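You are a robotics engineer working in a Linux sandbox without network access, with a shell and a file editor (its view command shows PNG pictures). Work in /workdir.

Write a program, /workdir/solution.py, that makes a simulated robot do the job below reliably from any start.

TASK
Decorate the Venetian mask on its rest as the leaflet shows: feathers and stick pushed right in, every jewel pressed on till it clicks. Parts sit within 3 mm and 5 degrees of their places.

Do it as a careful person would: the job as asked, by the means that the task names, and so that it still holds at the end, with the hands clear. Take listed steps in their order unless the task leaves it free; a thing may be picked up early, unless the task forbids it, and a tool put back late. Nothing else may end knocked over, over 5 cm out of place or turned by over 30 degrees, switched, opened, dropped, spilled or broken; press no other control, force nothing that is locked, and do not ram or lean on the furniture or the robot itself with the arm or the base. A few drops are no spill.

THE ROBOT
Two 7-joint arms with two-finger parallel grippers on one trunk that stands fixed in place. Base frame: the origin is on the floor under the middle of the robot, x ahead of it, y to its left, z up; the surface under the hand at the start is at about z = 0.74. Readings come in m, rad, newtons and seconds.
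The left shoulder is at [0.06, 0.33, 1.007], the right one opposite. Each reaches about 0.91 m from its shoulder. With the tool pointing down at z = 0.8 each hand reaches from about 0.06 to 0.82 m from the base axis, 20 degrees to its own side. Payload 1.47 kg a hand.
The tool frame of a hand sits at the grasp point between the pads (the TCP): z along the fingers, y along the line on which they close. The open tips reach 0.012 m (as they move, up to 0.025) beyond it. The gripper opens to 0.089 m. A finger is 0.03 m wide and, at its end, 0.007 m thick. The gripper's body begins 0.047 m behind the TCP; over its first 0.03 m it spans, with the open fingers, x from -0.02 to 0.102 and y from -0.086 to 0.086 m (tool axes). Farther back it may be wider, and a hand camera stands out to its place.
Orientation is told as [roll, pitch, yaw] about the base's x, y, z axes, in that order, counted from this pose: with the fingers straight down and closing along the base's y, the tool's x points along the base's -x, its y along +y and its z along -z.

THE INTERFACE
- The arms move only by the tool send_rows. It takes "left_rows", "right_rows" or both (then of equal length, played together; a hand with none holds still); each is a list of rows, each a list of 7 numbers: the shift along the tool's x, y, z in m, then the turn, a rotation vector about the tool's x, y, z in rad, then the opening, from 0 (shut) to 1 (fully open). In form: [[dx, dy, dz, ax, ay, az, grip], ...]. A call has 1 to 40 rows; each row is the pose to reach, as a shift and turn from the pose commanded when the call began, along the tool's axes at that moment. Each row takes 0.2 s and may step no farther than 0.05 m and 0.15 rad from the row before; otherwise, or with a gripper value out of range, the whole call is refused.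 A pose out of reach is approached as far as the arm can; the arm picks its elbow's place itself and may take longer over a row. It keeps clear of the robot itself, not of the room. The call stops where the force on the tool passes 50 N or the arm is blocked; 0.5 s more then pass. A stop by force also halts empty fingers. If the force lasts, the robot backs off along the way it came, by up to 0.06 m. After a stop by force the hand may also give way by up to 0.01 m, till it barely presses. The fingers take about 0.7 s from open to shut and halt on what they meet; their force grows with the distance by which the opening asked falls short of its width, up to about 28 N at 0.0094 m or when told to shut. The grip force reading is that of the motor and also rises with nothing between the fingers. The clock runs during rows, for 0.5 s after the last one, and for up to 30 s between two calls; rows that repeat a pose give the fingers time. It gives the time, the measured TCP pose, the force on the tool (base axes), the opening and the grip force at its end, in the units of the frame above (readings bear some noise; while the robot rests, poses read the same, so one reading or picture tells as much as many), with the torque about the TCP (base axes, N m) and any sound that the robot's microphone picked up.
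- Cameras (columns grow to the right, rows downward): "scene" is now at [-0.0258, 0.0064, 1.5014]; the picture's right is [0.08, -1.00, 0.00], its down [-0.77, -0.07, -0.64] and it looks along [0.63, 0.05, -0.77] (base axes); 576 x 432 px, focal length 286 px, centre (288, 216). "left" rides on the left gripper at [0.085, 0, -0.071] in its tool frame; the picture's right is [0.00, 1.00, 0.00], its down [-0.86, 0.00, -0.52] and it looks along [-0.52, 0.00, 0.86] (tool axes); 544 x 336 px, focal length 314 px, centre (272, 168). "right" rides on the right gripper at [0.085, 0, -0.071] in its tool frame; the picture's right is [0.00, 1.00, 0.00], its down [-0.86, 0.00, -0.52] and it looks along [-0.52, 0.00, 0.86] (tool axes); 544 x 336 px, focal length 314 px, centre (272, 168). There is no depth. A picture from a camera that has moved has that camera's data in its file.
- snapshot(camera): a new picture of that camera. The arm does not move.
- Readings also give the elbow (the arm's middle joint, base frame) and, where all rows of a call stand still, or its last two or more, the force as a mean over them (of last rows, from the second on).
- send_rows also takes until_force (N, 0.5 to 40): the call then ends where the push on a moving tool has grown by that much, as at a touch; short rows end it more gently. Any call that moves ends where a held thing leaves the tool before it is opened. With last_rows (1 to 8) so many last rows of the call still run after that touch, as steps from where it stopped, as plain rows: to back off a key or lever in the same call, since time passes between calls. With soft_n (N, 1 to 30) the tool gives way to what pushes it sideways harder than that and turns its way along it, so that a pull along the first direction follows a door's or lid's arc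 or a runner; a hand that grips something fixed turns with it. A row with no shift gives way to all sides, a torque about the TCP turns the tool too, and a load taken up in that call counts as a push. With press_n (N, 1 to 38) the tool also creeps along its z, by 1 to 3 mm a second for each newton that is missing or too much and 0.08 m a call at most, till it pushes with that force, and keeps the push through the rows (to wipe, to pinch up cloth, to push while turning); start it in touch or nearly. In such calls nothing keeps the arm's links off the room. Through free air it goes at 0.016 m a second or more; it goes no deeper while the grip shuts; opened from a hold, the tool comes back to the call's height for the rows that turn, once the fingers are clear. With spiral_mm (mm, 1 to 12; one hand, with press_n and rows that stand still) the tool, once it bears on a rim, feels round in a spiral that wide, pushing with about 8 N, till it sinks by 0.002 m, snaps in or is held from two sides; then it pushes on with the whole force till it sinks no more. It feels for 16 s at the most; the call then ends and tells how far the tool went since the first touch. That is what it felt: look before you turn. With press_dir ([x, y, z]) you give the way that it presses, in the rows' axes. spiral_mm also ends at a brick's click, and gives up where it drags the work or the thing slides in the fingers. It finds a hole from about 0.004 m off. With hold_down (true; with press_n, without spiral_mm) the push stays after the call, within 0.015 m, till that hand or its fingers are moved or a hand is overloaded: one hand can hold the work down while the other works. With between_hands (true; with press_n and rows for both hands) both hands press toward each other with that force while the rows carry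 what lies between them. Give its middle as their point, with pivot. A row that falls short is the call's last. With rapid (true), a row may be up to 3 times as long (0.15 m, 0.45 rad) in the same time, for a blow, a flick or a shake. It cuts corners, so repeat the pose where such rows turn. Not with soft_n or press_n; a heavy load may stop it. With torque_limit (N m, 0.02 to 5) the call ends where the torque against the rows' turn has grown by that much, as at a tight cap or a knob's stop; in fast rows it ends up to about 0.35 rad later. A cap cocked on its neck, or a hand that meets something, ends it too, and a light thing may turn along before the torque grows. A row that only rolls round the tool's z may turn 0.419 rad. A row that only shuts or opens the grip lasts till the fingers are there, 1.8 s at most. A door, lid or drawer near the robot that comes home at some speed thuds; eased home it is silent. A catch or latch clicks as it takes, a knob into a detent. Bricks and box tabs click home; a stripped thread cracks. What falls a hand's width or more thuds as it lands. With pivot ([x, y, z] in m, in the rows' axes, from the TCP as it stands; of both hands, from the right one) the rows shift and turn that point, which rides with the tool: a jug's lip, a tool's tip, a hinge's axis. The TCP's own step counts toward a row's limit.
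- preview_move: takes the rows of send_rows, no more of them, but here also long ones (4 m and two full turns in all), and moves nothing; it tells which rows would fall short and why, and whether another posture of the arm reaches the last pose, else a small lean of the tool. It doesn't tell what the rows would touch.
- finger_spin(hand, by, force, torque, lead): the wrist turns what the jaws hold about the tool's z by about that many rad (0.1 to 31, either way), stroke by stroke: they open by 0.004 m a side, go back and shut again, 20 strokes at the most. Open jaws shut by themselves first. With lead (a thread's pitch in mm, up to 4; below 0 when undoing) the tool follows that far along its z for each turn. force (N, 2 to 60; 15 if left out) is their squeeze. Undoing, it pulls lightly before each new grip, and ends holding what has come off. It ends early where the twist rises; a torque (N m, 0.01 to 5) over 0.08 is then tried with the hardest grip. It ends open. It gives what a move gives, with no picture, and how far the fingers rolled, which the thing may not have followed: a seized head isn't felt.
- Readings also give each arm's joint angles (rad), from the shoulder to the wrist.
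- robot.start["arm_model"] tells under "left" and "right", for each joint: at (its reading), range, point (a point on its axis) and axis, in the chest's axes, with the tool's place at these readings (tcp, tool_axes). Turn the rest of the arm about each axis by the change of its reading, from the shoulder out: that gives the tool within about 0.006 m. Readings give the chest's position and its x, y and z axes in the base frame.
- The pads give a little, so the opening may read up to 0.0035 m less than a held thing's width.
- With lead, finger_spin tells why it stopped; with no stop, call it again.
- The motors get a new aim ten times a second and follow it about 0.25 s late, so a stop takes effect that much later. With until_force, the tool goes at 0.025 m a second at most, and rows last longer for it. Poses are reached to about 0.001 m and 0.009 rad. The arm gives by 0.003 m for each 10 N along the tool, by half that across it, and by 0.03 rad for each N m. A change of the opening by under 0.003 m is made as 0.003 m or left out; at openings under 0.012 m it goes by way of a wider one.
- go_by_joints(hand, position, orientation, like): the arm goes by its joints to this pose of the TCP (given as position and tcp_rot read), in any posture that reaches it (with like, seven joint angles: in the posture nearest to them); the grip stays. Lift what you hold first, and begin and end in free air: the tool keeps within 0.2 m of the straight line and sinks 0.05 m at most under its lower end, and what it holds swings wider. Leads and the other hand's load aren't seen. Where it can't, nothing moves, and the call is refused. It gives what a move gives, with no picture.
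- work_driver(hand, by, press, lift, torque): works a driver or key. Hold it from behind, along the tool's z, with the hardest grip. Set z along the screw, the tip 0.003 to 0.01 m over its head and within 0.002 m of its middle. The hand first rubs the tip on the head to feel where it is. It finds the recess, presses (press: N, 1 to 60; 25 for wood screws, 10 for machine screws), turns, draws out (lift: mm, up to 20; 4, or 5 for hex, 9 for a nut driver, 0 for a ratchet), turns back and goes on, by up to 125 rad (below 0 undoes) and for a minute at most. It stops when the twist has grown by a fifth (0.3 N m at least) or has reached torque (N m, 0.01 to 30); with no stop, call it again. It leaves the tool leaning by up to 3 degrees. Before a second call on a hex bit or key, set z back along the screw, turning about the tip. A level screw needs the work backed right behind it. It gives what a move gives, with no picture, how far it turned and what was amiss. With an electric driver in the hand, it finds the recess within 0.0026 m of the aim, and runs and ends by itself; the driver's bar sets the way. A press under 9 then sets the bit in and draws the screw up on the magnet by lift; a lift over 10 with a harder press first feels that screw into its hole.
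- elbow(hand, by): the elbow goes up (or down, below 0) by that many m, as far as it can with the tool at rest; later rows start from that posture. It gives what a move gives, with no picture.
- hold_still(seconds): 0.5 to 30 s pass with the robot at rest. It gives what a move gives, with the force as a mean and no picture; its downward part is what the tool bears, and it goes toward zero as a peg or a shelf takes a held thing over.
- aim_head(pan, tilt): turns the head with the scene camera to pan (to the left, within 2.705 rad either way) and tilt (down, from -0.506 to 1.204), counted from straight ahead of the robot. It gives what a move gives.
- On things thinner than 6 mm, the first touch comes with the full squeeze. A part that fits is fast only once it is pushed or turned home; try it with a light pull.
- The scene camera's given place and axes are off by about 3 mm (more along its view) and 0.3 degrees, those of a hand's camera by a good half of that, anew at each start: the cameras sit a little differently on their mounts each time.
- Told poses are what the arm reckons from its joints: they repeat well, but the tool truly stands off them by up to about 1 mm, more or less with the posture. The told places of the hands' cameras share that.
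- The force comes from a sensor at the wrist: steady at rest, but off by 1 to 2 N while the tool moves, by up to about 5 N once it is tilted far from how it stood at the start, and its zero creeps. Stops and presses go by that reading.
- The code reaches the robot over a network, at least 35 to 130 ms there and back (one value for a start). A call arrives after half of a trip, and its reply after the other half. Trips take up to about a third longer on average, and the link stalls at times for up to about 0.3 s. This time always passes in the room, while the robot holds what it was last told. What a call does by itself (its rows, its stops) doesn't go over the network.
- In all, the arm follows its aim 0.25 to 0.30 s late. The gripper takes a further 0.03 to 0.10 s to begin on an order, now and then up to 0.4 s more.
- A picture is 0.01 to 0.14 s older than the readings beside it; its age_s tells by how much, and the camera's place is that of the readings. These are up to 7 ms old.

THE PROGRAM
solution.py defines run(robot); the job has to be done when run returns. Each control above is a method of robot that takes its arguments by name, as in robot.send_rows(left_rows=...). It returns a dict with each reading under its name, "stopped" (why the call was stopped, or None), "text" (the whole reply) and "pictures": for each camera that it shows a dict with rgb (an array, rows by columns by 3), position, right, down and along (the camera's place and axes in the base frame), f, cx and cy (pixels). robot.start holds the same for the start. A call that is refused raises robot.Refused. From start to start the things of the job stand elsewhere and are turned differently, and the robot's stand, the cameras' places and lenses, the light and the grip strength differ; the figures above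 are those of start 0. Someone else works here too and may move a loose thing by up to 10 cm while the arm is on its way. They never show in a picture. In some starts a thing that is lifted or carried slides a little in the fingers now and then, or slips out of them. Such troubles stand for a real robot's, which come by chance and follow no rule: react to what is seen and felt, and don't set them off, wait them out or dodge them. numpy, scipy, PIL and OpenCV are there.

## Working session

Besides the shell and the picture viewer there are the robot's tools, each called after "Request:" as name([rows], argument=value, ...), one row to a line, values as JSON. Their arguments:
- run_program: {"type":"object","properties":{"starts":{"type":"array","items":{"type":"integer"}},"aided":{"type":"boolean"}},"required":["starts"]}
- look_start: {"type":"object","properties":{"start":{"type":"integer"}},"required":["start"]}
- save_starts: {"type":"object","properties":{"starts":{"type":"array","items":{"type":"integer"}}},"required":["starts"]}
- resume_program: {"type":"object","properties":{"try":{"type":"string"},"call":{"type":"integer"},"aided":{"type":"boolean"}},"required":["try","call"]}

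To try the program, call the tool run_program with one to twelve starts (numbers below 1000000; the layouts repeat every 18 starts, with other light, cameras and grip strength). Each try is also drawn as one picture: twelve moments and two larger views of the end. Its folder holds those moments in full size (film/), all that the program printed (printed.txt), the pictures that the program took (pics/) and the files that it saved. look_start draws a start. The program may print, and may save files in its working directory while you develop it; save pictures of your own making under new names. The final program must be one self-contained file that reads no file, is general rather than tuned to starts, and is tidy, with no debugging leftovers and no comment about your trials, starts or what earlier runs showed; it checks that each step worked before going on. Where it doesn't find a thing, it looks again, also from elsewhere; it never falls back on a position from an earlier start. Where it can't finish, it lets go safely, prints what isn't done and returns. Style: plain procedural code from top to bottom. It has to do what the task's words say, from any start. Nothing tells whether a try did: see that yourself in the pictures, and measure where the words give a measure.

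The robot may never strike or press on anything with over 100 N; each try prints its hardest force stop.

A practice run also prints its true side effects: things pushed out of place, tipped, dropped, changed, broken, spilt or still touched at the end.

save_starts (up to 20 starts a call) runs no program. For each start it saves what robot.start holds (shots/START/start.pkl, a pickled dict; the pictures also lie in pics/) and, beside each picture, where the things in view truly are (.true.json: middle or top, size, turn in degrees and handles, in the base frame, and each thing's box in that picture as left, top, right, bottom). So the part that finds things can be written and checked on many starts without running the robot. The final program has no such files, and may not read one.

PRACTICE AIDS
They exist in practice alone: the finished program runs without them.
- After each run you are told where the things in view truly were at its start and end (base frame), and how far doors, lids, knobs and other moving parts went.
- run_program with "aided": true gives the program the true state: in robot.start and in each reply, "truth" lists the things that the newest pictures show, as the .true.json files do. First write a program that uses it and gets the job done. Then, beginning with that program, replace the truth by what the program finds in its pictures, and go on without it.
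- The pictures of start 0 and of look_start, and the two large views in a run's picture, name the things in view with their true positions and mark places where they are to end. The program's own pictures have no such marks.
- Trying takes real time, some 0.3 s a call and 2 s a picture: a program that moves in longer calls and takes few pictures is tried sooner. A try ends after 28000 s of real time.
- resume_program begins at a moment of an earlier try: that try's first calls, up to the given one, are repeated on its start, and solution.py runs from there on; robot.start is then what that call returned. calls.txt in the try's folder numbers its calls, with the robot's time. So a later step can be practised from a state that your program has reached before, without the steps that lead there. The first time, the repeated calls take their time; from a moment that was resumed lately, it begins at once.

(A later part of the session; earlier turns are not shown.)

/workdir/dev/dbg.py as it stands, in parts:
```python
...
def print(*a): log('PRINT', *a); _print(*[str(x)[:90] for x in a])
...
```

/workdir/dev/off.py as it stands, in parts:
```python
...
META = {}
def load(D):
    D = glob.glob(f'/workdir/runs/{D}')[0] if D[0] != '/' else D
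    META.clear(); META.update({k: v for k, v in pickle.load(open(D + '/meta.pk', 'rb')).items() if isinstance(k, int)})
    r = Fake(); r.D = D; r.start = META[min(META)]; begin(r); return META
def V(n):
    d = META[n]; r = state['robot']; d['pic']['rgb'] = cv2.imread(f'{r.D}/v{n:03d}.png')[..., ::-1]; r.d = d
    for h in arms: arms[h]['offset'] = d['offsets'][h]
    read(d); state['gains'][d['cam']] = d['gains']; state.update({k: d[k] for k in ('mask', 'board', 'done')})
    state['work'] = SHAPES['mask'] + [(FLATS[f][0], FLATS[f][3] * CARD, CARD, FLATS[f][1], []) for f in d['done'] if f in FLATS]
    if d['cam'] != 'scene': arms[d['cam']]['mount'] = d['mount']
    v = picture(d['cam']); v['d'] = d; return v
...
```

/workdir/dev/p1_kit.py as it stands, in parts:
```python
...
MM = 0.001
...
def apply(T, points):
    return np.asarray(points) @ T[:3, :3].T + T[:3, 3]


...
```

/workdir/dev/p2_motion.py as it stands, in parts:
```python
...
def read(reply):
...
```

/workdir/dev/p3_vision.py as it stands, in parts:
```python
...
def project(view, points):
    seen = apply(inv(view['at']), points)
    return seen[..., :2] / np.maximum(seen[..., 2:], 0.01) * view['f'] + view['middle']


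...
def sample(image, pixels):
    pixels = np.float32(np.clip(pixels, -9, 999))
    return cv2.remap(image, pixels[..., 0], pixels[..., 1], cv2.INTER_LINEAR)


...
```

```bash
cd /workdir/dev; cat p7_jewels.py; cat dbg.py; cat x10.py; cat off.py; grep -n "def place_of" -A8 p*.py; grep -n "^DEPTH" p*.py
```

```text
# ---------------------------------------------------------------- jewels

RIGHTING_HEADING = 95 * DEG
RIGHTING_LEAN = -25 * DEG


def loose_jewels(view, on_mask=False):
    """Spots in a picture that may be loose jewels, either beside the mask or on it."""
    level = state['board'][2, 3] + JEWEL_MIDDLE + (CARD if on_mask else (BOARD_Z + TABLE_Z) / 2)
    area = pose(onto(view, view['middle'], level), yaw_of(state['board']))
    size = view['at'][2, 3] - level
    work = [np.float32(project(view, edge)) for edge in outlines()[1:]]
    spots = []
    for point, amounts in spot_jewels(view, area, (0.6 * size, 1.1 * size)):
        pixel = project(view, point)
        point = onto(view, pixel, floor_under(point) + JEWEL_MIDDLE)
        x, y, z = apply(inv(state['board']), point)
        if on_mask:
            loose = z > 0 and all(norm(point - other) > 11 * MM for other in jewels_on_pegs())
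        else:
            loose = all(cv2.pointPolygonTest(edge, pixel, True) < -2 for edge in work)
        if loose and -0.24 < x < 0.19 and abs(y) < 0.46:
            spots.append((point, amounts))
    return spots


def promise(amounts, colour):
    """How much a spot looks like the wanted jewel. One that shows no stone may be any of them."""
    stone = max(amounts[c] for c in STONES)
    if stone < 0.06:
        return (amounts['gold'] + amounts['pearl']) if colour == 'pearl' else amounts['gold'] / 20
    return stone if colour != 'pearl' and amounts[colour] > stone / 2 else 0


def jewel_picture(hand, point):
    """A picture in which the mask counts as hiding a jewel that lies lower."""
    view = picture(hand)
    for T, edge in surfaces()[1:]:
        if T[2, 3] > point[2] + 12 * MM:
            cover(view, rim(T, edge), False)
    return view


def viewpoints(hand, point):
    """Two poses from which a hand sees a point from either side. They are turned round it where
    the arm would not reach them, and after failed attempts."""
    wanted = np.pi + 0.7 * np.sin(2 * (state['attempt'] // 2))

    def pair(heading):
        return [above(pose(point, heading) @ tool(np.array([45, 80 * side, 50]) * MM, 0))
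                for side in (1, -1)]

    def cost(heading):
        far = np.array([from_shoulder(hand, T[:3, 3])[0] for T in pair(heading)])
        return abs(heading - wanted) + 100 * norm(far - np.clip(far, NEAREST, REACH))

    heading = min(wanted + np.arange(-90, 91, 10) * DEG, key=cost)
    return sorted(pair(heading), key=lambda T: norm((T - arms[hand]['at'])[:3, 3]))


def look_at_jewel(hand, point):
    """Pictures a jewel from two sides; gives its colour, its pose and the pictures."""
    views = []
    for T in viewpoints(hand, point):
        go_to_look(hand, T)
        views.append(jewel_picture(hand, point))
    near = [spot for spot, _ in spot_jewels(views[0], pose(point), (15 * MM, 15 * MM))
            if norm(spot - point) < 25 * MM]
    levels = state['board'][2, 3] + JEWEL_MIDDLE + np.array([BOARD_Z, TABLE_Z])
    for guess in sorted(near, key=lambda spot: norm(spot - point))[:1] + [point]:
        for level in (point[2], *levels[abs(levels - point[2]) > 3 * MM]):
            colour, J = make_out_jewel(views, onto(views[0], project(views[0], guess), level))
            if colour and all(norm(J[:3, 3] - other) > 9 * MM for other in jewels_on_pegs()):
                return colour, J, views
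    return None, J, views


def obstacles(views, J):
    """Points that the fingers have to keep clear of: edges, pegs and other jewels."""
    others = jewels_on_pegs() + [spot for view in views for spot, amounts in loose_jewels(view)
                                 if max(amounts[c] for c in (*STONES, 'gold')) > 0.03]
    tops = ([(other + UP * 6 * MM, 8 * MM) for other in others]
            + [(apply(state['mask'], top), 2.5 * MM) for top in PEGS.values()])
    rings = [np.insert(circle(top[:2], radius), 2, top[2], axis=1) for top, radius in tops
             if norm((top - J[:3, 3])[:2]) > radius + 3 * MM]
    return np.vstack(outlines() + rings)


def jewel_grip(J, colour, heading, ahead, lean):
    """The tool's pose that has a jewel's collar so far ahead of the middle of the pads, and the
    lowest corner of the fingers just over the floor."""
    collar = apply(J, (0, 0, -2.5 * MM))
    height = collar[2] - floor_under(J[:3, 3]) - MM
    depth = (height + ahead * np.sin(lean) - 15 * MM * abs(np.sin(lean))) / np.cos(lean)
    return pose(collar, heading, lean) @ tool((-ahead, 0, -depth), 0, 0, jewel_width(colour))


def take_jewel(hand, colour, J, views, choices, lean=0.0):
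    """Grips a jewel in the best of the (heading, ahead, cost) choices for which the fingers have
    room, but not as in a grip that has just failed; gives its pose in the tool's frame."""
    width, points = jewel_width(colour), obstacles(views, J)
    heights = points[:, 2] - floor_under(J[:3, 3])
    around, overhead = points[heights > 2 * MM], points[heights > 22 * MM]

    def room(G, points):
        x, y, z = apply(inv(G), points).T
        over_tips = (tip_length(width) - z) / MM
        finger = np.interp(over_tips, (6.5, 8, 26, 30), (7.5, 13.5, 13.5, 22)) * MM
        return np.maximum(abs(x) - 15 * MM, abs(y) - width / 2 - 3.5 * MM - finger).min(initial=1)

    def worth(choice):
        heading, ahead, cost = choice
        G = jewel_grip(J, colour, heading, ahead, lean)
        failures = sum(np.cos(heading - h) > 0.9 and abs(ahead) <= abs(a)
                       for h, a in state['bad grips'])
        awkward = wrist_room(hand, G) < 20 * DEG
        return 2 * min(room(G, around), 3 * MM) - cost - MM * awkward - 5 * MM * failures

    margin = (1 - 1.5 * state['searches']) * MM
    choices = [c for c in choices if room(jewel_grip(J, colour, *c[:2], lean), overhead) > margin]
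    if not choices:
        raise NotFound('a jewel lies under an edge of the mask')
    heading, ahead, _ = max(choices, key=worth)
    travel(hand, raised(jewel_grip(J, colour, heading, ahead, lean), 24 * MM), width + 24 * MM)
    tipped = is_tipped(J)
    views = views + [jewel_picture(hand, J[:3, 3])]
    J, share = refine_jewel(views, colour, J, (2, 2, 10 * tipped, 10 * tipped))
    state['bad grips'].append((heading, ahead))
    if share < 0.2:
        raise Trouble('the jewel has been moved')
    G = raised(jewel_grip(J, colour, heading, ahead, lean), -2.5 * MM)
    held = inv(take(hand, G, width, 3.5 * MM, width, (1 if tipped else 2) * MM)) @ J
    held[1, 3] = 0
    state['bad grips'].pop()
    away = [way for way in (J[:3, 3] - overhead) * [1, 1, 0] if norm(way) < width / 2 + 3 * MM]
    if away:  # Lifted here, it could catch on an edge.
        move(hand, shifted(arms[hand]['aim'], unit(sum(away)) * 10 * MM), step=3 * MM)
    return held


def free_spot(hand):
    """A place on the board in front of the mask with room to lean the hand."""
    room_at = room_on_board(overview((-110, 90, 130), hand))
    places = np.array([[(x * MM, y * MM, BOARD_Z)
                        for x in range(-155, -119, 5) for y in range(-20, 260, 5)]])
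    room = room_at(apply(state['board'], places + (0, 8 * MM, 0)))
    best = np.argmax(np.minimum(room, 32 * MM) - 0.02 * norm(places - (-0.145, 0.05, 0), axis=2))
    return state['board'] @ pose(places[0, best], RIGHTING_HEADING)


def base_heading(J):
    """The heading from a tipped jewel's stone to its base. Any will do if its axis is upright."""
    if np.sin(tilt_of(J)) < 0.3:
        return yaw_of(state['board']) + RIGHTING_HEADING
    return np.arctan2(-J[1, 2], -J[0, 2])


def shift_jewel(hand, colour, J, views):
    """Sets a jewel down on a free spot, turned for righting; gives its new place."""
    spot, heading = free_spot(hand), base_heading(J)
    askew = 0.2 + 3.5 * np.sin(tilt_of(J))
    choices = [(heading + turn, ahead * MM, (askew * abs(np.sin(turn)) + 0.015 * ahead ** 2) * MM)
               for turn in np.arange(0, 360, 15) * DEG
               for ahead in (-14.5, -12, -9, -6, 0, 6, 9, 12, 14.5)]
    held = take_jewel(hand, colour, J, views, choices)
    J = arms[hand]['at'] @ held
    down = spot @ inv(pose((*J[:2, 3], floor_under(J[:3, 3])), base_heading(J))) @ arms[hand]['at']
    travel(hand, raised(down, 6 * MM))
    feel(hand, raised(down, -4 * MM))
    release(hand, 4 * MM)
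    return spot[:3, 3] + UP * JEWEL_MIDDLE


def turn_jewel(hand, colour, J, views):
    """Rolls a tipped jewel a quarter turn by leaning the hand, so that it settles on its base."""
    heading = base_heading(J)
    held = take_jewel(hand, colour, J, views, [(heading, -6 * MM, 0)], RIGHTING_LEAN)
    at = arms[hand]['aim']
    collar = apply(at @ held, (0, 0, -2.5 * MM))
    way = [raised(pose(collar, heading, turn * DEG) @ inv(pose(collar, heading)) @ at, 19 * MM)
           for turn in range(0, 91, 6)]
    move(hand, *way, step=12 * MM, rest=2)
    feel(hand, raised(way[-1], -12 * MM), step=MM)
    release(hand, 4 * MM, raised(way[-1], 10 * MM), above(way[4]))


def stand_up(hand, colour, J, views):
    """Stands a tipped jewel on its base with the left hand; gives its colour, pose and pictures."""
    heading = yaw_of(state['board']) + RIGHTING_HEADING
    for _ in range(4):
        colour, J, views = look_at_jewel('left', shift_jewel(hand, colour, J, views))
        hand = 'left'
        if colour and is_tipped(J) and np.cos(base_heading(J) - heading) > 0.9:
            turn_jewel(hand, colour, J, views)
            colour, J, views = look_at_jewel(hand, J[:3, 3])
        if not colour:
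            raise Trouble('a jewel is not where it was set down')
        if not is_tipped(J):
            return colour, J, views
    raise Trouble('a jewel does not stay upright')


def find_jewel(peg):
    """Searches the work area for a peg's jewel, standing up tipped ones that may be it; gives the
    hand over it, its pose and the pictures."""
    colour, tried = JEWELS[peg][0], []
    for view in overviews((-160, 180)):
        strays = loose_jewels(view, True) if state['attempt'] else []
        spots = sorted(loose_jewels(view), key=lambda spot: -promise(spot[1], colour))
        for point, amounts in strays + spots:
            if promise(amounts, colour) < 0.01 or any(norm(point - old) < 12 * MM for old in tried):
                continue
            hand = hand_for(point, apply(state['mask'], PEGS[peg]))
            if not is_handy(hand, point):
                hand = hand_for(point, reach=0)
            seen, J, views = look_at_jewel(hand, point)
            to_be_righted = seen is not None and is_tipped(J)
            if seen in (colour, None) or to_be_righted:
                forget(point, 11 * MM)
            if to_be_righted:
                hand, (seen, J, views) = 'left', stand_up(hand, seen, J, views)
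            if seen == colour:
                return hand, J, views
            tried.append(point)
    raise NotFound('its jewel was not found')


def pick_jewel(peg):
    """Grips a peg's jewel with a hand that reaches the peg, at that edge of the pads which keeps
    them off its neighbours; gives the hand, and the jewel's place in the tool's frame."""
    colour = JEWELS[peg][0]
    hand, J, views = find_jewel(peg)
    if hand != hand_for(apply(state['mask'], PEGS[peg])):
        point = J[:3, 3]
        if not is_handy(OTHER[hand], point):
            point = shift_jewel(hand, colour, J, views)
        hand = OTHER[hand]
        seen, J, views = look_at_jewel(hand, point)
        if seen != colour or is_tipped(J):
            raise Trouble('the jewel is not where it was seen')
    side = 1 if peg == 'upper middle' and 'lower middle' in state['done'] else -1
    choices = [(np.pi + turn, side * off * MM, abs(turn) * 0.3 * MM + (off - 7) * 0.4 * MM)
               for turn in np.arange(-180, 180, 15) * DEG for off in (7, 10, 12)]
    return hand, take_jewel(hand, colour, J, views, choices)[:3, 3]


def sweep_under_frill():
    """Wipes along the mask's rest with one fingertip, which brings out a jewel that has rolled
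    under the left frill."""
    def beside(bearing, ahead=0):
        middle = state['mask'] @ pose((-10 * MM, 61 * MM, BOARD_Z + 5 * MM), bearing * DEG)
        corner = middle @ pose((58 * MM, ahead * MM, 0), 90 * DEG, 0, 47 * DEG)
        return corner @ tool((-15 * MM, WIDE / 2, 0), 0, 0, WIDE)

    way = [beside(115, -25), *map(beside, range(115, 171, 5)), beside(170, 20)]
    hover = way[0] @ pose((0, 0, -90 * MM))
    hand = 'right' if is_handy('right', hover[:3, 3]) else 'left'
    travel(hand, hover, WIDE)
    approach(hand, raised(way[0], 4 * MM))
    feel(hand, raised(way[0], -5 * MM), step=MM)
    lift = (arms[hand]['at'] - way[0])[2, 3] + 1.8 * MM
    feel(hand, raised(way[0], lift))
    feel(hand, *[raised(T, lift) for T in way[1:]], force=5, step=3 * MM)
    out = arms[hand]['aim'] @ pose((0, 0, -45 * MM))
    move(hand, out, raised(out, 50 * MM), step=8 * MM)


def press(hand, force):
    """Presses straight down. The arm gives outward under such a load, so the command leans toward
    the shoulder."""
    start = arms[hand]['aim']
    way = -UP - 0.42 * pose(yaw=from_shoulder(hand, start[:3, 3])[1])[:3, 0]
    if not feel(hand, shifted(start, way * force * 1.1 * MM), force=force, step=1.5 * MM):
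        move(hand, arms[hand]['at'], step=5 * MM)


def bring_jewel(peg):
    """Puts a jewel on its peg, and presses as hard as the grip bears."""
    hand, held = pick_jewel(peg)

    def on_peg(height, nudge=(0, 0)):
        top = state['mask'] @ pose(PEGS[peg], JEWELS[peg][1] * DEG)
        return top @ pose((*nudge, JEWEL_MIDDLE + height)) @ DOWN @ pose(-held)

    travel(hand, on_peg(16 * MM))
    state['clicked'] = False
    for nudge in NUDGES:
        follow_mask(picture(hand))
        approach(hand, on_peg(3 * MM, nudge))
        feel(hand, on_peg(-8 * MM, nudge), force=3, step=MM)
        if arms[hand]['at'][2, 3] < on_peg(-1.5 * MM)[2, 3]:
            break
        move(hand, on_peg(16 * MM), step=6 * MM, rest=1)
    else:
        raise Trouble('the jewel does not find its peg')
    state['on peg'], arms[hand]['taken'] = peg, None
    press(hand, 28)
    release(hand, 2.5 * MM)


def set_jewel(peg):
    """Presses a jewel onto its peg till it clicks, if need be with the shut fingertips."""
    colour, heading = JEWELS[peg]
    try:
        if state['on peg'] != peg:
            bring_jewel(peg)
    except NotFound:
        with suppress(Trouble):
            sweep_under_frill()
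        raise
    top = state['mask'] @ tool(PEGS[peg] + UP * jewel_rings(colour)[1][-1, 0], heading * DEG)
    hand = hand_for(top[:3, 3])
    for _ in range(3):
        if state['clicked']:
            return
        travel(hand, raised(top, 10 * MM), 0)
        touched = feel(hand, raised(top, -5 * MM))
        if not touched or not -2 * MM < (arms[hand]['at'] - top)[2, 3] < 5 * MM:
            state['on peg'] = None
            raise Trouble('the jewel is not on its peg')
        press(hand, 39)
        height = (arms[hand]['at'] - top)[2, 3]
        move(hand, above(arms[hand]['aim']), step=8 * MM)
    if not state['clicked'] and height > MM:
        raise Trouble('the jewel did not click')

import pickle as _pk, time as _time, traceback as _tb
np.set_printoptions(precision=1, suppress=True, linewidth=200)
_log = {'f': None, 'calls': 0, 'meta': {}, 'depth': 0, 'name': '', 'truth': [], 'M0': None}
def log(*a):
    if _log['f'] is None: _log['f'] = open('log.txt', 'w')
    _log['f'].write(f"[{_log['calls']}] " + ' '.join(str(x) for x in a) + '\n'); _log['f'].flush()
def _six(T): return np.r_[T[:3, 3] * 1e3, Rotation.from_matrix(T[:3, :3]).as_euler('xyz') / DEG]
def _s(v): return '(' + ' '.join(f'{x:.1f}' for x in v) + ')'
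def _rel(T): return _s(_six(inv(state['board']) @ T if 'board' in state else T))
def _tell(*names):
    for t in _log['truth']:
        if 'yaw' in t and any(n in t['name'] for n in names) and 'board' in state:
            log('      truth', t['name'], _s((t['centre'] - state['board'][:3, 3]) * 1e3), t['yaw'], t['tilt'])
class Spy:
    def __init__(s, r): s._r = r; s.start = r.start; s.Refused = r.Refused
    def __getattr__(s, n):
        f = getattr(s._r, n)
        def g(**k):
            _log['calls'] += 1
            r = f(**k)
            if n == 'send_rows':
                h = 'left' if 'left_rows' in k else 'right'
                extra = [l[:150] for l in r['text'].split('\n') if not l.startswith(('left', 'right', 'chest', 'head', 't:', 'stopped in row'))]
                st = r['stopped'] or ''
                if extra or st or k.get('until_force', 5) != 5:
                    log('    mv', h[0], k.get('until_force', ''), _s((r[h + '_position'] + arms[h]['offset'] - state['board'][:3, 3]) * 1e3) if 'board' in state else '', 'F', _s(r[h + '_contact_force']), 'w', round(r[h + '_opening'] * 1e3, 1), 'T' if 'as much as was asked' in st else st[:140], *extra)
            if n == 'go_by_joints': log('    JOINTS', k['hand'], _s(arms[k['hand']]['joints']), _s(r[k['hand'] + '_joint angles']), r['stopped'], 'dt', round(r['t'] - state['reply']['t'], 1))
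            if n == 'snapshot':
                if 'heard' in r['text']: log('HEARD in snapshot', r['text'])
                c = k['camera']; _log['truth'] = r.get('truth', [])
                d = {a: b for a, b in state['reply'].items() if a.startswith(('left_', 'right_'))}
                d.update(pic={a: b for a, b in r['pictures'][c].items() if a != 'rgb'}, cam=c, gains=state['gains'][c].copy(), mount=arms[c]['mount'] if c in arms else None,
                         truth=_log['truth'], name=_log['name'], where=[f.name for f in _tb.extract_stack()[:-2] if f.name != 'w'][-1], **{a: state.get(a) for a in ('mask', 'board')}, done=list(state['done']), offsets={h: arms[h]['offset'] for h in arms})
                _log['meta'][_log['calls']] = d; cv2.imwrite(f"v{_log['calls']:03d}.png", np.uint8(r['pictures'][c]['rgb'])[..., ::-1])
            return r
        return g
def _trace(name, show):
    f = globals()[name]
    def w(*a, **k):
        r = f(*a, **k); show(r, *a, **k); return r
    globals()[name] = w
def _nm(shape): return next((n for n, s in SHAPES.items() if s is shape), 'work')
def _key(): n = _log['name']; return JEWELS[n][0] + (' s' if JEWELS[n][0] == 'pearl' else ' j') if n in JEWELS else n.replace(' brow', ' yellow').replace(' frill', ' pink')
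def _near(J):
    L = [t for t in _log['truth'] if 'jewel' in t['name'] or 'stud' in t['name']]
    if not L: return ''
    t = min(L, key=lambda t: norm(t['centre'] - J[:3, 3])); return f"err {_s((J[:3, 3] - t['centre']) * 1e3)} {t['name'][:5]} T{t['tilt']}"
_trace('search', lambda r, v, sh, *a: log('  search', _nm(sh), f'{r[0]:.2f}', _rel(r[1])))
_trace('fit_outline', lambda r, v, sh, *a: log('  fit', _nm(sh), len(v), f'{r[1]:.2f}', _rel(r[0])))
_trace('refine_jewel', lambda r, v, c, T, *a: log('  jewel', c, len(v), f'{r[1]:.2f}', _s(apply(inv(state['board']), r[0][:3, 3]) * 1e3), 'moved', _s((r[0] - T)[:3, 3] * 1e3), 'tilt', round(tilt_of(r[0]) / DEG), 'az', round(np.arctan2(r[0][1, 2], r[0][0, 2]) / DEG), _near(r[0])))
_trace('take', lambda r, h, G, w, *a: log('  take', h, _rel(r @ DOWN), 'off', _s((r - G)[:3, 3] * 1e3), 'w', round(w * 1e3, 1), round(arms[h]['opening'] * 1e3, 1), state['reply'][h + '_grasp_force']))
_trace('sight', lambda r, h, n, held: (log('  SIGHT', n, _s(_six(inv(held) @ r))), _tell(_key(), 'card mask')))
_trace('check_part', lambda r, h, n: (log('  CHECK', n, _s(np.r_[r[1][:3] * 1e3, r[1][3:] / DEG])), _tell(_key(), 'card mask')))
_trace('calibrate', lambda r, h: log('  CAL', h, _s(_six(state['mask'])), _s(_six(inv(MOUNT) @ arms[h]['mount']))))
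_persist = persist
def persist(step, name):
    _log['name'] = name; log('STEP', name, 't', state['reply'].get('t'), 'cpu', round(_time.process_time()))
    if step is push_home and name == 'purple feather':
        picture('scene'); log('BEFORE PUSH'); _tell('feather', 'stick', 'card mask', 'board')
    _log['meta'][name + '2' * (step is push_home)] = _pk.dumps((_log['calls'], {k: v for k, v in state.items() if k not in ('robot', 'overviews', 'reply')}, arms))
    if state['reply'].get('t', 0) > _log.get('limit', 2200) and step is not push_home: return True
    ok = _persist(step, name)
    if not ok: print('FAILED', name)
    return ok or (step in (set_jewel, lay_flat) and 'dropped' in _log)
_print = print
def print(*a): log('PRINT', *a); _print(*[str(x)[:90] for x in a])
_run = run
def run(robot):
    try:
        _run(Spy(robot))
        if 'truth' in robot.start:
            _log['name'] = 'end'; picture('scene'); _tell('feather', 'stick', 'card mask')
    except Exception:
        log(_tb.format_exc()); raise
    finally:
        _pk.dump(_log['meta'], open('meta.pk', 'wb'))

_rng = np.random.default_rng(5)
def unseat(dx, dy, dyaw, z=8, width=4):
    hand = hand_for(state['mask'][:3, 3], reach=0)
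    G = state['mask'] @ tool((18.8 * MM, 0, z * MM), np.pi, 0, width * MM)
    go_to_look(hand, above(G)); approach(hand, raised(G, 12 * MM), (width + 10) * MM); feel(hand, G); set_grip(hand, 0)
    at = arms[hand]['aim']
    up = raised(at, 6 * MM); far = pose(up[:3, 3] + np.array([dx, dy, 0]) * MM, dyaw * DEG) @ pose(-up[:3, 3]) @ up
    feel(hand, up, force=8); feel(hand, far, force=6); feel(hand, raised(far, -4 * MM), force=2)
    set_grip(hand, (width + 10) * MM); move(hand, above(arms[hand]['aim']), step=8 * MM)
def provoke(*a, **k):
    log('UNSEAT', *a)
    try: unseat(*a, **k)
    except Trouble as t: log('unseat trouble', t)
_fo = fit_outline
def fit_outline(v, sh, T, sp, *a):
    r = _fo(v, sh, T, sp, *a)
    if sh is state['work'] and sp[2] > 2 * MM and len(v) == 1: log('   EYES', _s((apply(r[0], EYE_MIDDLES)[:, 2] - state['board'][2, 3]) * 1e3)); _tell('card mask', 'feather', 'stick')
    return r
def rnd(lo=0, hi=360):
    a = _rng.uniform(lo, hi) * DEG; r = _rng.uniform(3, 7); return round(r * np.cos(a), 1), round(r * np.sin(a), 1), round(_rng.normal() * 1.5, 1)
_p2 = persist
def persist(step, name):
    global _rng
    if step is insert_rod and name == 'purple feather' and not state['calibrated']:
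        _rng = np.random.default_rng(int(state['robot'].start['pictures']['scene']['rgb'].sum()))
        _log['mode'] = int(_rng.integers(3)); log('MODE', _log['mode'])
        prepare()
        for _ in range(4):
            provoke(*rnd(120, 270))
            try: seat_mask(); log('SEATED')
            except Trouble as t: log('seat trouble', t); prepare()
        state['shaken'].clear()
    if name == ['orange feather', 'stick', 'mask'][_log['mode']] and 'p1' not in _log:
        _log['p1'] = 1; provoke(*rnd())
    if name == ['left frill', 'upper middle', 'left brow'][_log['mode']] and 'p2' not in _log:
        _log['p2'] = 1; provoke(*rnd(), z=9.5)
    if name == 'mask' and 'left cheek' in state['done'] and 'p3' not in _log:
        _p2(step, name); _log['p3'] = 1; provoke(*rnd(), z=10, width=18)
    return _p2(step, name)
_log['limit'] = 3000
# offline harness: loads the solution's parts and replays saved pictures: load(run dir); V(call number)
import glob, pickle, time, os, sys
from PIL import Image
for _f in sorted(glob.glob('/workdir/dev/p[0-9]_*.py')): exec(compile(open(_f).read(), _f, 'exec'))
np.set_printoptions(precision=2, suppress=True, linewidth=170)
class Fake:
    def snapshot(s, camera): return {'pictures': {camera: s.d['pic']}}
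META = {}
def load(D):
    D = glob.glob(f'/workdir/runs/{D}')[0] if D[0] != '/' else D
    META.clear(); META.update({k: v for k, v in pickle.load(open(D + '/meta.pk', 'rb')).items() if isinstance(k, int)})
    r = Fake(); r.D = D; r.start = META[min(META)]; begin(r); return META
def V(n):
    d = META[n]; r = state['robot']; d['pic']['rgb'] = cv2.imread(f'{r.D}/v{n:03d}.png')[..., ::-1]; r.d = d
    for h in arms: arms[h]['offset'] = d['offsets'][h]
    read(d); state['gains'][d['cam']] = d['gains']; state.update({k: d[k] for k in ('mask', 'board', 'done')})
    state['work'] = SHAPES['mask'] + [(FLATS[f][0], FLATS[f][3] * CARD, CARD, FLATS[f][1], []) for f in d['done'] if f in FLATS]
    if d['cam'] != 'scene': arms[d['cam']]['mount'] = d['mount']
    v = picture(d['cam']); v['d'] = d; return v
def save(a, n='a'):
    Image.fromarray(np.clip(a, 0, 255).astype(np.uint8)).save(f'/workdir/pics/{n}.png')
for _f in glob.glob('/workdir/pics/a.png'): os.remove(_f)
def sheet(ims, cols, n='a'):
    H = max(i.shape[0] for i in ims); W = max(i.shape[1] for i in ims)
    ims = [np.pad(i, ((0, H - i.shape[0]), (0, W - i.shape[1]), (0, 0))) for i in ims]
    while len(ims) % cols: ims.append(ims[0] * 0)
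    save(np.vstack([np.hstack(ims[i:i + cols]) for i in range(0, len(ims), cols)]), n)
def draw(v, shape, T, sc=1, im=None):
    if im is None: im = cv2.resize(np.clip(v['rgb'] * (.6 + .4 * v['clear'][..., None]) + 40 * (1 - v['clear'][..., None]), 0, 255).astype(np.uint8), None, fx=sc, fy=sc, interpolation=cv2.INTER_CUBIC)
    r = match_edges(v, shape, T, 2); e = misfit(v, T, r)
    for p, ee, s in zip(project(v, apply(T, r[:, :3])), e, r[:, 7]):
        cv2.circle(im, tuple(np.int32(np.round((p + .5) * sc - .5))), 1 if sc > 1 else 0, (0, 255, 0) if abs(ee) < 1.2 and s > .3 else (255, 0, 0), -1)
    return im
def jdraw(vs, c, T, gain=1.3):
    o = []
    for v in vs:
        p = jewel_patch(v, T[:3, 3]); im = cv2.resize(np.clip(sample(v['rgb'], p['pixels']) * gain, 0, 255).astype(np.uint8), None, fx=2.5, fy=2.5, interpolation=cv2.INTER_CUBIC)
        for sh in draw_jewel(p, c, T):
            cv2.drawContours(im, cv2.findContours(np.uint8(cv2.resize(np.float32(sh), None, fx=2.5, fy=2.5) > .5), cv2.RETR_LIST, 1)[0], -1, (255, 0, 255), 1)
        o.append(im)
    return np.hstack(o)
def six(T): u = untwist(T); return np.r_[u[:3] * 1e3, u[3:] / DEG]
TRUE = {0:(.477,.13),1:(.427,-.07),2:(.527,-.02),3:(.527,-.07),4:(.477,.08),5:(.577,.03),6:(.527,.03),7:(.577,.03),8:(.527,.03),9:(.477,.08),10:(.577,-.07),11:(.527,-.07),12:(.527,-.02),13:(.477,.08),14:(.477,.08),15:(.477,-.02),16:(.427,-.07),17:(.527,.03)}
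p4_jewelvision.py:10:def place_of(name):
p4_jewelvision.py-11-    if name in SOCKETS:
p4_jewelvision.py-12-        sag = STICK_SAG if name == 'stick' else FEATHER_SAG
p4_jewelvision.py-13-        return state['mask'] @ SOCKETS[name] @ sag @ pose((-DEPTH, 0, 0))
p4_jewelvision.py-14-    return raised(state['mask'], CARD * FLATS[name][3])
p4_jewelvision.py-15-
p4_jewelvision.py-16-
p4_jewelvision.py-17-def surfaces():
p4_jewelvision.py-18-    """The board, the mask and the flat parts on it: the frame of each top, and its outline."""
p4_jewelvision.py:5:DEPTH = 23 * MM
```

```bash
cd /workdir/dev; cat p4_jewelvision.py; ls /workdir; ls /workdir/tries 2>/dev/null | tail -30
```

```text
# ---------------------------------------------------------------- what is on the mask

DEPTH = 23 * MM
STICK_SAG = pose((0, 0, -0.6 * MM), pitch=2.9 * DEG)
FEATHER_SAG = pose((MM, 0, -0.6 * MM), pitch=2 * DEG)


def place_of(name):
    if name in SOCKETS:
        sag = STICK_SAG if name == 'stick' else FEATHER_SAG
        return state['mask'] @ SOCKETS[name] @ sag @ pose((-DEPTH, 0, 0))
    return raised(state['mask'], CARD * FLATS[name][3])


def surfaces():
    """The board, the mask and the flat parts on it: the frame of each top, and its outline."""
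    return ([(raised(state['board'], BOARD_Z), BOARD), (state['mask'], MASK)]
            + [(place_of(name), FLATS[name][1]) for name in FLATS if name in state['done']])


def floor_under(point):
    """The height of what a jewel with its middle at this point lies on."""
    highest = max(point[2], state['board'][2, 3] - CARD)
    return max([T[2, 3] for T, edge in surfaces() if T[2, 3] < highest
                and cv2.pointPolygonTest(np.float32(edge), apply(inv(T), point)[:2], False) > 0],
               default=state['board'][2, 3] + TABLE_Z)


def rim(T, edge):
    return apply(T, np.insert(edge_points(edge, False)[0], 2, 0, axis=1))


def rims_of(names):
    return [rim(place_of(name), layer[3]) for name in names for layer in SHAPES[name]]


def outlines():
    """The edges of the surfaces and of the feathers and the stick, as points."""
    return [rim(T, edge) for T, edge in surfaces()] + rims_of(SOCKETS)


def jewels_on_pegs():
    return [apply(state['mask'], PEGS[peg]) for peg in JEWELS if peg in state['done']]


def plain(view):
    """Where a picture shows none of the parts on the mask that could pass for a jewel's gold."""
    if 'plain' not in view:
        blank = dict(view, clear=np.ones_like(view['clear']))
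        for points in rims_of([*SOCKETS, 'left brow', 'right brow']):
            cover(blank, points, False)
        for top in PEGS.values():
            cover(blank, apply(state['mask'], [top - UP * 2 * MM, top - UP * 4 * MM]))
        margin = int(4 * MM * view['f'] / (view['at'][2, 3] - state['mask'][2, 3] - BOARD_Z))
        view['plain'] = cv2.erode(blank['clear'], np.ones((3, 3)), iterations=margin)
    return view['plain']


# ---------------------------------------------------------------- finding jewels
# A jewel's frame lies on its axis, JEWEL_MIDDLE over its base, with z toward the stone.

JEWEL_MIDDLE = 6 * MM
STONES = ('red', 'green', 'blue', 'teal')
CELL = 0.5 * MM
PATCH = np.float32(np.dstack(np.meshgrid(*[np.arange(-30, 31) * CELL] * 2)))
FAN = np.float32(circle((0, 0), 1, 32))
ALONG_FAN = np.moveaxis(PATCH @ FAN.T, 2, 0).copy()


def jewel_width(colour):
    return (19 if colour == 'red' else 14) * MM


def jewel_rings(colour):
    """The collar, the stone and the hole, each as rings of height and radius."""
    radius = jewel_width(colour) / 2 / MM
    stones = {'red': [(7, 8.5), (13.5, 4.3)],
              'pearl': [(7.8, 6.2), (9.7, 5.9), (11.5, 5), (13, 3.4), (13.9, 1)]}
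    solids = [(0.2, radius), (6.8, radius)], stones.get(colour, [(7, 6.1), (12, 3.2)]), [(0.6, 2.1)]
    return [np.array(rings) * MM - [JEWEL_MIDDLE, 0] for rings in solids]


def warmth(rgb):
    return (rgb[..., :2].min(2) - rgb[..., 2]) / (rgb.max(2) + 10)


def background(image, cell=MM):
    """A map without what is no larger than a jewel."""
    bar = np.ones((1, int(21 * MM / cell + 0.5) | 1), np.uint8)
    return np.max([cv2.morphologyEx(image, cv2.MORPH_OPEN, b) for b in (bar, bar.T)], axis=0)


def spot_jewels(view, frame, extent):
    """Small gold, pearly or stone-coloured spots on a level area: each one's place, and how much
    of each colour it has."""
    grid, pixels = plan_view(view, frame, np.add(extent, 20 * MM), MM)
    clear, rgb = sample(view['clear'], pixels), sample(view['rgb'], pixels)
    distance = norm(np.mgrid[-18:19, -18:19], axis=0)
    disc, ring = ramp(distance, 10, 5), (distance > 13) & (distance < 18)
    kernel = np.float32(disc / disc.sum() - 2.5 * ring / ring.sum())
    maps = {colour: sample(likeness(view, colour), pixels) for colour in STONES + ('gold',)}
    warm, pale = warmth(rgb), rgb.min(2)
    maps['gold'] = np.maximum(maps['gold'], ramp(warm - background(warm), 0.06, 0.25))
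    paler = pale / (cv2.morphologyEx(pale, cv2.MORPH_OPEN, np.ones((21, 21))) + 8)
    maps['pearl'] = (ramp(paler, 1.1, 1.4) * sample(likeness(view, 'white'), pixels)
                     * ramp(cv2.blur(maps['gold'], (21, 21)), 0, 0.02))
    maps['gold'] *= sample(plain(view), pixels)
    maps['pearl'] *= frame[2, 3] < state['mask'][2, 3]
    amounts = {colour: cv2.filter2D(m * clear, -1, kernel) for colour, m in maps.items()}
    total = sum(np.maximum(amount, 0) for amount in amounts.values())
    peaks = (total == cv2.dilate(total, np.ones((21, 21)))) & (total > 0.15)
    peaks &= cv2.erode(clear, np.ones((15, 15)), borderValue=0) > 0.99
    return [(grid[i, j], {colour: amount[i, j] for colour, amount in amounts.items()})
            for i, j in np.argwhere(peaks)]


def jewel_patch(view, point):
    """A small square of the picture round a point, seen straight on."""
    ray = point - view['at'][:3, 3]
    right = unit(np.cross(view['at'][:3, 1], ray))
    axes = np.array([right, np.cross(unit(ray), right), unit(ray)])
    pixels = project(view, point + PATCH @ axes[:2])
    rgb = sample(view['rgb'], pixels) + 3
    tone = np.dstack([rgb / rgb.sum(2, keepdims=True) / 0.025, np.log(rgb.sum(2)) / 0.2])
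    glare = ramp(rgb[..., :2].min(2), 225, 245)
    return {'view': view, 'axes': axes, 'range': norm(ray), 'pixels': pixels, 'tone': tone,
            'clear': sample(view['clear'], pixels) > 0.99,
            'plain': sample(plain(view), pixels) * (1 - glare)}


def draw_jewel(patch, colour, T):
    """Where the collar and the stone would show in a patch."""
    middle, axis = patch['axes'] @ (T[:3, 3] - patch['view']['at'][:3, 3]), patch['axes'] @ T[:3, 2]
    shapes = []
    for rings in jewel_rings(colour):
        centres = middle + rings[:, :1] * axis
        reach = centres[:, :2] @ FAN.T + rings[:, 1:] * np.sqrt(1.001 - (FAN @ axis[:2]) ** 2)
        reach = np.float32(reach * patch['range'] / centres[:, 2:]).max(0)
        shapes.append(0.5 - 0.5 * np.tanh((ALONG_FAN - reach[:, None, None]).max(0) / CELL))
    collar, stone, hole = shapes
    if axis[2] < 0:
        return np.array([collar * (1 - stone), stone, 0 * hole])
    return np.array([collar, stone * (1 - collar), hole * ramp(axis[2], 0, 0.5)])


def label_by_colour(patch, colour):
    """Sorts a patch's pixels into collar, stone and hole; a colour counts for nothing where the
    background has it too."""
    view, pixels, light = patch['view'], patch['pixels'], patch['tone'][..., 3]
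    rgb = sample(view['rgb'], pixels)
    warm, pale = warmth(rgb), rgb[..., :2].min(2)
    floor = np.clip(background(warm, CELL), 0, 0.5)
    shining = ramp(pale / (np.percentile(pale, 75) + 3), 1.45, 1.6) * ramp(warm, 0.04, 0.08)
    gold = np.maximum(ramp((warm - floor) / (0.6 - floor), 0.3, 0.55), shining)
    stone = sample(likeness(view, 'white' if colour == 'pearl' else colour), pixels) * (1 - shining)
    hole = (ramp(light - np.sum(light * gold) / (gold.sum() + 1), -2.5, -4.5)
            * ramp(cv2.blur(gold, (13, 13)), 0.4, 0.6))
    alike = background(stone, CELL)
    if colour == 'pearl':
        alike = cv2.dilate(alike, np.ones((41, 41)))
    else:  # A facet that mirrors the lamp shows no colour.
        alike = np.maximum(alike, ramp(rgb.min(2), 170, 200))
    dull = ramp(floor, 0.5, 0.4) * patch['plain']
    patch['labels'] = np.array([np.maximum(gold, hole), stone, hole])
    patch['weights'] = np.array([dull, 1 - alike, dull]) * patch['clear']


def label_by_example(patch, colour, T):
    """Sorts a patch's pixels by the tones that collar, stone and background have at this pose."""
    shapes = draw_jewel(patch, colour, T)[:2]
    tone = patch['tone'].reshape(-1, 4)
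    odds = []
    for shape in (*shapes, 1 - shapes.sum(0)):
        examples = patch['tone'][(shape > 0.7) & patch['clear']]
        examples = examples[::len(examples) // 150 + 1]
        gaps = np.sum(tone ** 2, 1)[:, None] + np.sum(examples ** 2, 1) - 2 * tone @ examples.T
        odds.append(np.sum((1 + abs(gaps) / 4) ** -4, axis=1) / (len(examples) + 10))
    patch['labels'][:2] = (odds / (np.sum(odds, axis=0) + 1e-12))[:2].reshape(shapes.shape)
    patch['weights'][:2] = patch['clear'] * patch['plain'], patch['clear']


def adjust_jewel(patches, colour, T, play, rounds):
    """Moves a jewel's model till it fits the patches' labels; play tells by how much it may move
    level, move in height, tip and turn. Gives the misfit and the pose."""
    def place(x):
        x = x * np.delete(spread(*play), 3)
        return pose(T[:3, 3] + x[:3], x[4]) @ shifted(T, -T[:3, 3]) @ pose(pitch=x[3])

    def errors(x):
        P = place(x)
        return np.concatenate([((draw_jewel(p, colour, P) - p['labels']) * p['weights']).ravel()
                               for p in patches]) / 3

    x = np.zeros(5)
    for _ in range(rounds):
        error = errors(x)
        slopes = np.array([errors(x + d) - error for d in np.eye(5) * 0.02]) / 0.02
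        x -= np.linalg.solve(slopes @ slopes.T * 0.7 + np.eye(5), slopes @ error + x)
    return np.sum(errors(x) ** 2) + x @ x, place(x)


def labelled_patches(views, colour, point):
    patches = [jewel_patch(view, point) for view in views]
    for patch in patches:
        label_by_colour(patch, colour)
    return patches


def agreement(patch, colour, T):
    """How well a jewel's collar covers the gold in a patch. Where little of it can be told from
    the background, the stone is judged instead, and more strictly. NaN if both are out of sight."""
    window = norm(PATCH, axis=2) < jewel_width(colour) / 2 + 4.5 * MM
    weights = patch['clear'] * patch['plain'], patch['weights'][1]
    shapes = draw_jewel(patch, colour, T)
    for label, shape, weight, power in zip(patch['labels'], shapes, weights, (1, 2)):
        seen, drawn = label * weight * window, shape * weight
        if drawn.sum() > 0.5 * shape.sum() + 10:
            return (2 * np.minimum(seen, drawn).sum() / (seen.sum() + drawn.sum())) ** power
    return np.nan


def refine_jewel(views, colour, T, play):
    """Gives a jewel's pose, and how well it fits in the poorest view."""
    patches = labelled_patches(views, colour, T[:3, 3])
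    P = adjust_jewel(patches, colour, T, play, 5)[1]
    for _ in range(2):
        for patch in patches:
            label_by_example(patch, colour, P)
        P = adjust_jewel(patches, colour, T, play, 6)[1]
    shares = [agreement(patch, colour, P) for patch in labelled_patches(views, colour, T[:3, 3])]
    return P, np.nan_to_num(np.fmin.reduce(shares))


def stone_colour(views, point, radius):
    """The stone's colour; a pearl has none, and neither has a stone that is hidden."""
    patches = [jewel_patch(view, point) for view in views]
    areas, window = {'pearl': 12}, norm(PATCH, axis=2) < radius
    for colour in STONES:
        maps = [sample(likeness(p['view'], colour), p['pixels']) for p in patches]
        areas[colour] = sum((m - background(m, CELL))[window].sum() for m in maps)
    return max(areas, key=areas.get)


def is_tipped(J):
    return tilt_of(J) > 20 * DEG


def make_out_jewel(views, point):
    """The colour and pose of the jewel at a point; the colour is None if there is none."""
    colour = stone_colour(views, point, 11 * MM)
    J, share = fit_jewel(views, colour, point)
    own = stone_colour(views, apply(J, (0, 0, 3.5 * MM)), 5 * MM)
    if own != colour and not is_tipped(J):  # The colour was that of a jewel right beside it.
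        colour, (J, share) = own, fit_jewel(views, own, J[:3, 3])
    if colour == 'pearl' and is_tipped(J):  # With its stone hidden, it may also be the large one.
        large, its_share = fit_jewel(views, 'red', point)
        if its_share > share and is_tipped(large):
            colour, J, share = 'red', large, its_share
    return (colour if share > (0.7 if is_tipped(J) else 0.45) else None), J


def fit_jewel(views, colour, point):
    """Tries the ways in which a jewel can lie; gives its pose and how well it fits."""
    patches = labelled_patches(views, colour, point)
    ways = [(0, 0, 0), (0, 180, 0)] + [(yaw, 115, 15) for yaw in range(0, 360, 45)]
    fits = []
    for yaw, tilt, play in ways:
        T = pose(point, yaw * DEG, tilt * DEG)
        fits.append((*adjust_jewel(patches, colour, T, (5, 5, play, 2 * play), 9), play))
    _, T, play = min(fits, key=lambda fit: fit[0])
    return refine_jewel(views, colour, T, (3, 3, play, 2 * play))
dev
pics
runs
shots
solution.py
start0
```

```bash
cd /workdir/dev; mkdir -p bak16 && cp p*.py bak16/; ls ../runs | wc -l; ls ../shots | wc -l; cat > c89.py <<'E'
exec(open('off.py').read())
rows=[]
for D in sorted(glob.glob('/workdir/runs/*')):
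    if not os.path.exists(D+'/log.txt'): continue
    L=[l for l in open(D+'/log.txt') if 'search work' in l]
    if len(L)>=3: rows.append((os.path.basename(D),[float(l.split()[3]) for l in L[:3]]))
a=np.array([r[1] for r in rows]); print(len(a)); print(np.sort(a[:,0])[:15]); print(np.sort(a[:,1:].ravel())[:15])
for r in rows:
    if min(r[1])<.7: print(r)
E
python3 c89.py; ls ../shots | tr '\n' ' '; ls ../shots/$(ls ../shots | head -1) ../shots/$(ls ../shots | head -1)/pics
```

```text
214
18
111
[0.65 0.73 0.84 0.85 0.85 0.85 0.85 0.85 0.85 0.85 0.86 0.86 0.86 0.86 0.86]
[0.6  0.65 0.7  0.7  0.7  0.7  0.7  0.71 0.72 0.72 0.72 0.72 0.73 0.73 0.73]
('024_start85', [0.65, 0.73, 0.73])
('027_start118', [0.86, 0.74, 0.6])
('048_start350', [0.86, 0.65, 0.78])
0 1 10 11 12 13 14 15 16 17 2 3 4 5 6 7 8 9 ../shots/0:
pics
start.pkl

../shots/0/pics:
000_left.json
000_left.png
000_left.true.json
000_right.json
000_right.png
000_right.true.json
000_scene.json
000_scene.png
000_scene.true.json
```

```bash
cd /workdir/dev; cat > c89.py <<'E'
exec(open('off.py').read())
seen=set(); out=[]
for D in sorted(glob.glob('/workdir/runs/*')):
    st=os.path.basename(D).split('_')[1]
    if st in seen or not os.path.exists(D+'/meta.pk'): continue
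    try: load(D)
    except Exception as e: continue
    ks=sorted(META)
    sc=[k for k in ks if META[k]['cam']=='scene' and META[k].get('where')=='picture' or META[k]['cam']=='scene'][:1]
    cal=[k for k in ks if META[k]['cam']=='left'][:1]
    if not sc or not cal or sc[0]>cal[0] or not os.path.exists(f'{D}/v{sc[0]:03d}.png'): continue
    M=META[cal[0]]['mask']
    for k in sc+cal+[k for k in ks if META[k]['cam']=='right'][:1]:
        try: v=V(k)
        except Exception as e: continue
        spots = np.array([(x, y, 0) for x in range(-8, 30, 4) for y in range(-60, 61, 4)]) * MM
        px=project(v,apply(M,spots))[None]
        w=np.median(sample(v['rgb'],px)[sample(v['clear'],px)>.99],axis=0)
        out.append((v['camera'],1-w.min()/w.max(),w,os.path.basename(D),k))
    seen.add(st)
print(len(seen))
for c in ('scene','hand'):
    L=sorted([o for o in out if (o[0]=='scene')==(c=='scene')],key=lambda o:-o[1])
    print(c,len(L),np.percentile([o[1] for o in L],[50,90]))
    for o in L[:7]: print('  ',o[0],round(float(o[1]),3),o[2],o[3],o[4])
E
python3 c89.py
```

```text
99
scene 99 [0.04 0.08]
   scene 0.171 [187.16 201.21 225.86] 024_start85 4
   scene 0.152 [202.82 223.75 239.26] 025_start91 4
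   scene 0.124 [201.77 211.73 230.34] 048_start350 4
   scene 0.11 [225.74 238.43 253.63] 030_start175 4
   scene 0.107 [164.3  166.1  183.89] 048_start356 4
   scene 0.099 [166.74 169.14 185.  ] 030_start167 4
   scene 0.093 [176.71 182.3  194.82] 024_start88 4
hand 197 [0.05 0.1 ]
   left 0.205 [168.34 188.64 211.82] 048_start342 6
   right 0.163 [195.68 213.06 233.89] 027_start118 23
   left 0.14 [169.44 183.95 197.1 ] 022_start41 6
   left 0.139 [212.85 227.48 247.18] 048_start350 6
   right 0.138 [147.9  164.53 171.49] 026_start15 24
   left 0.137 [190.44 199.95 220.66] 030_start175 6
   left 0.136 [163.34 173.78 189.02] 023_start61 6
```

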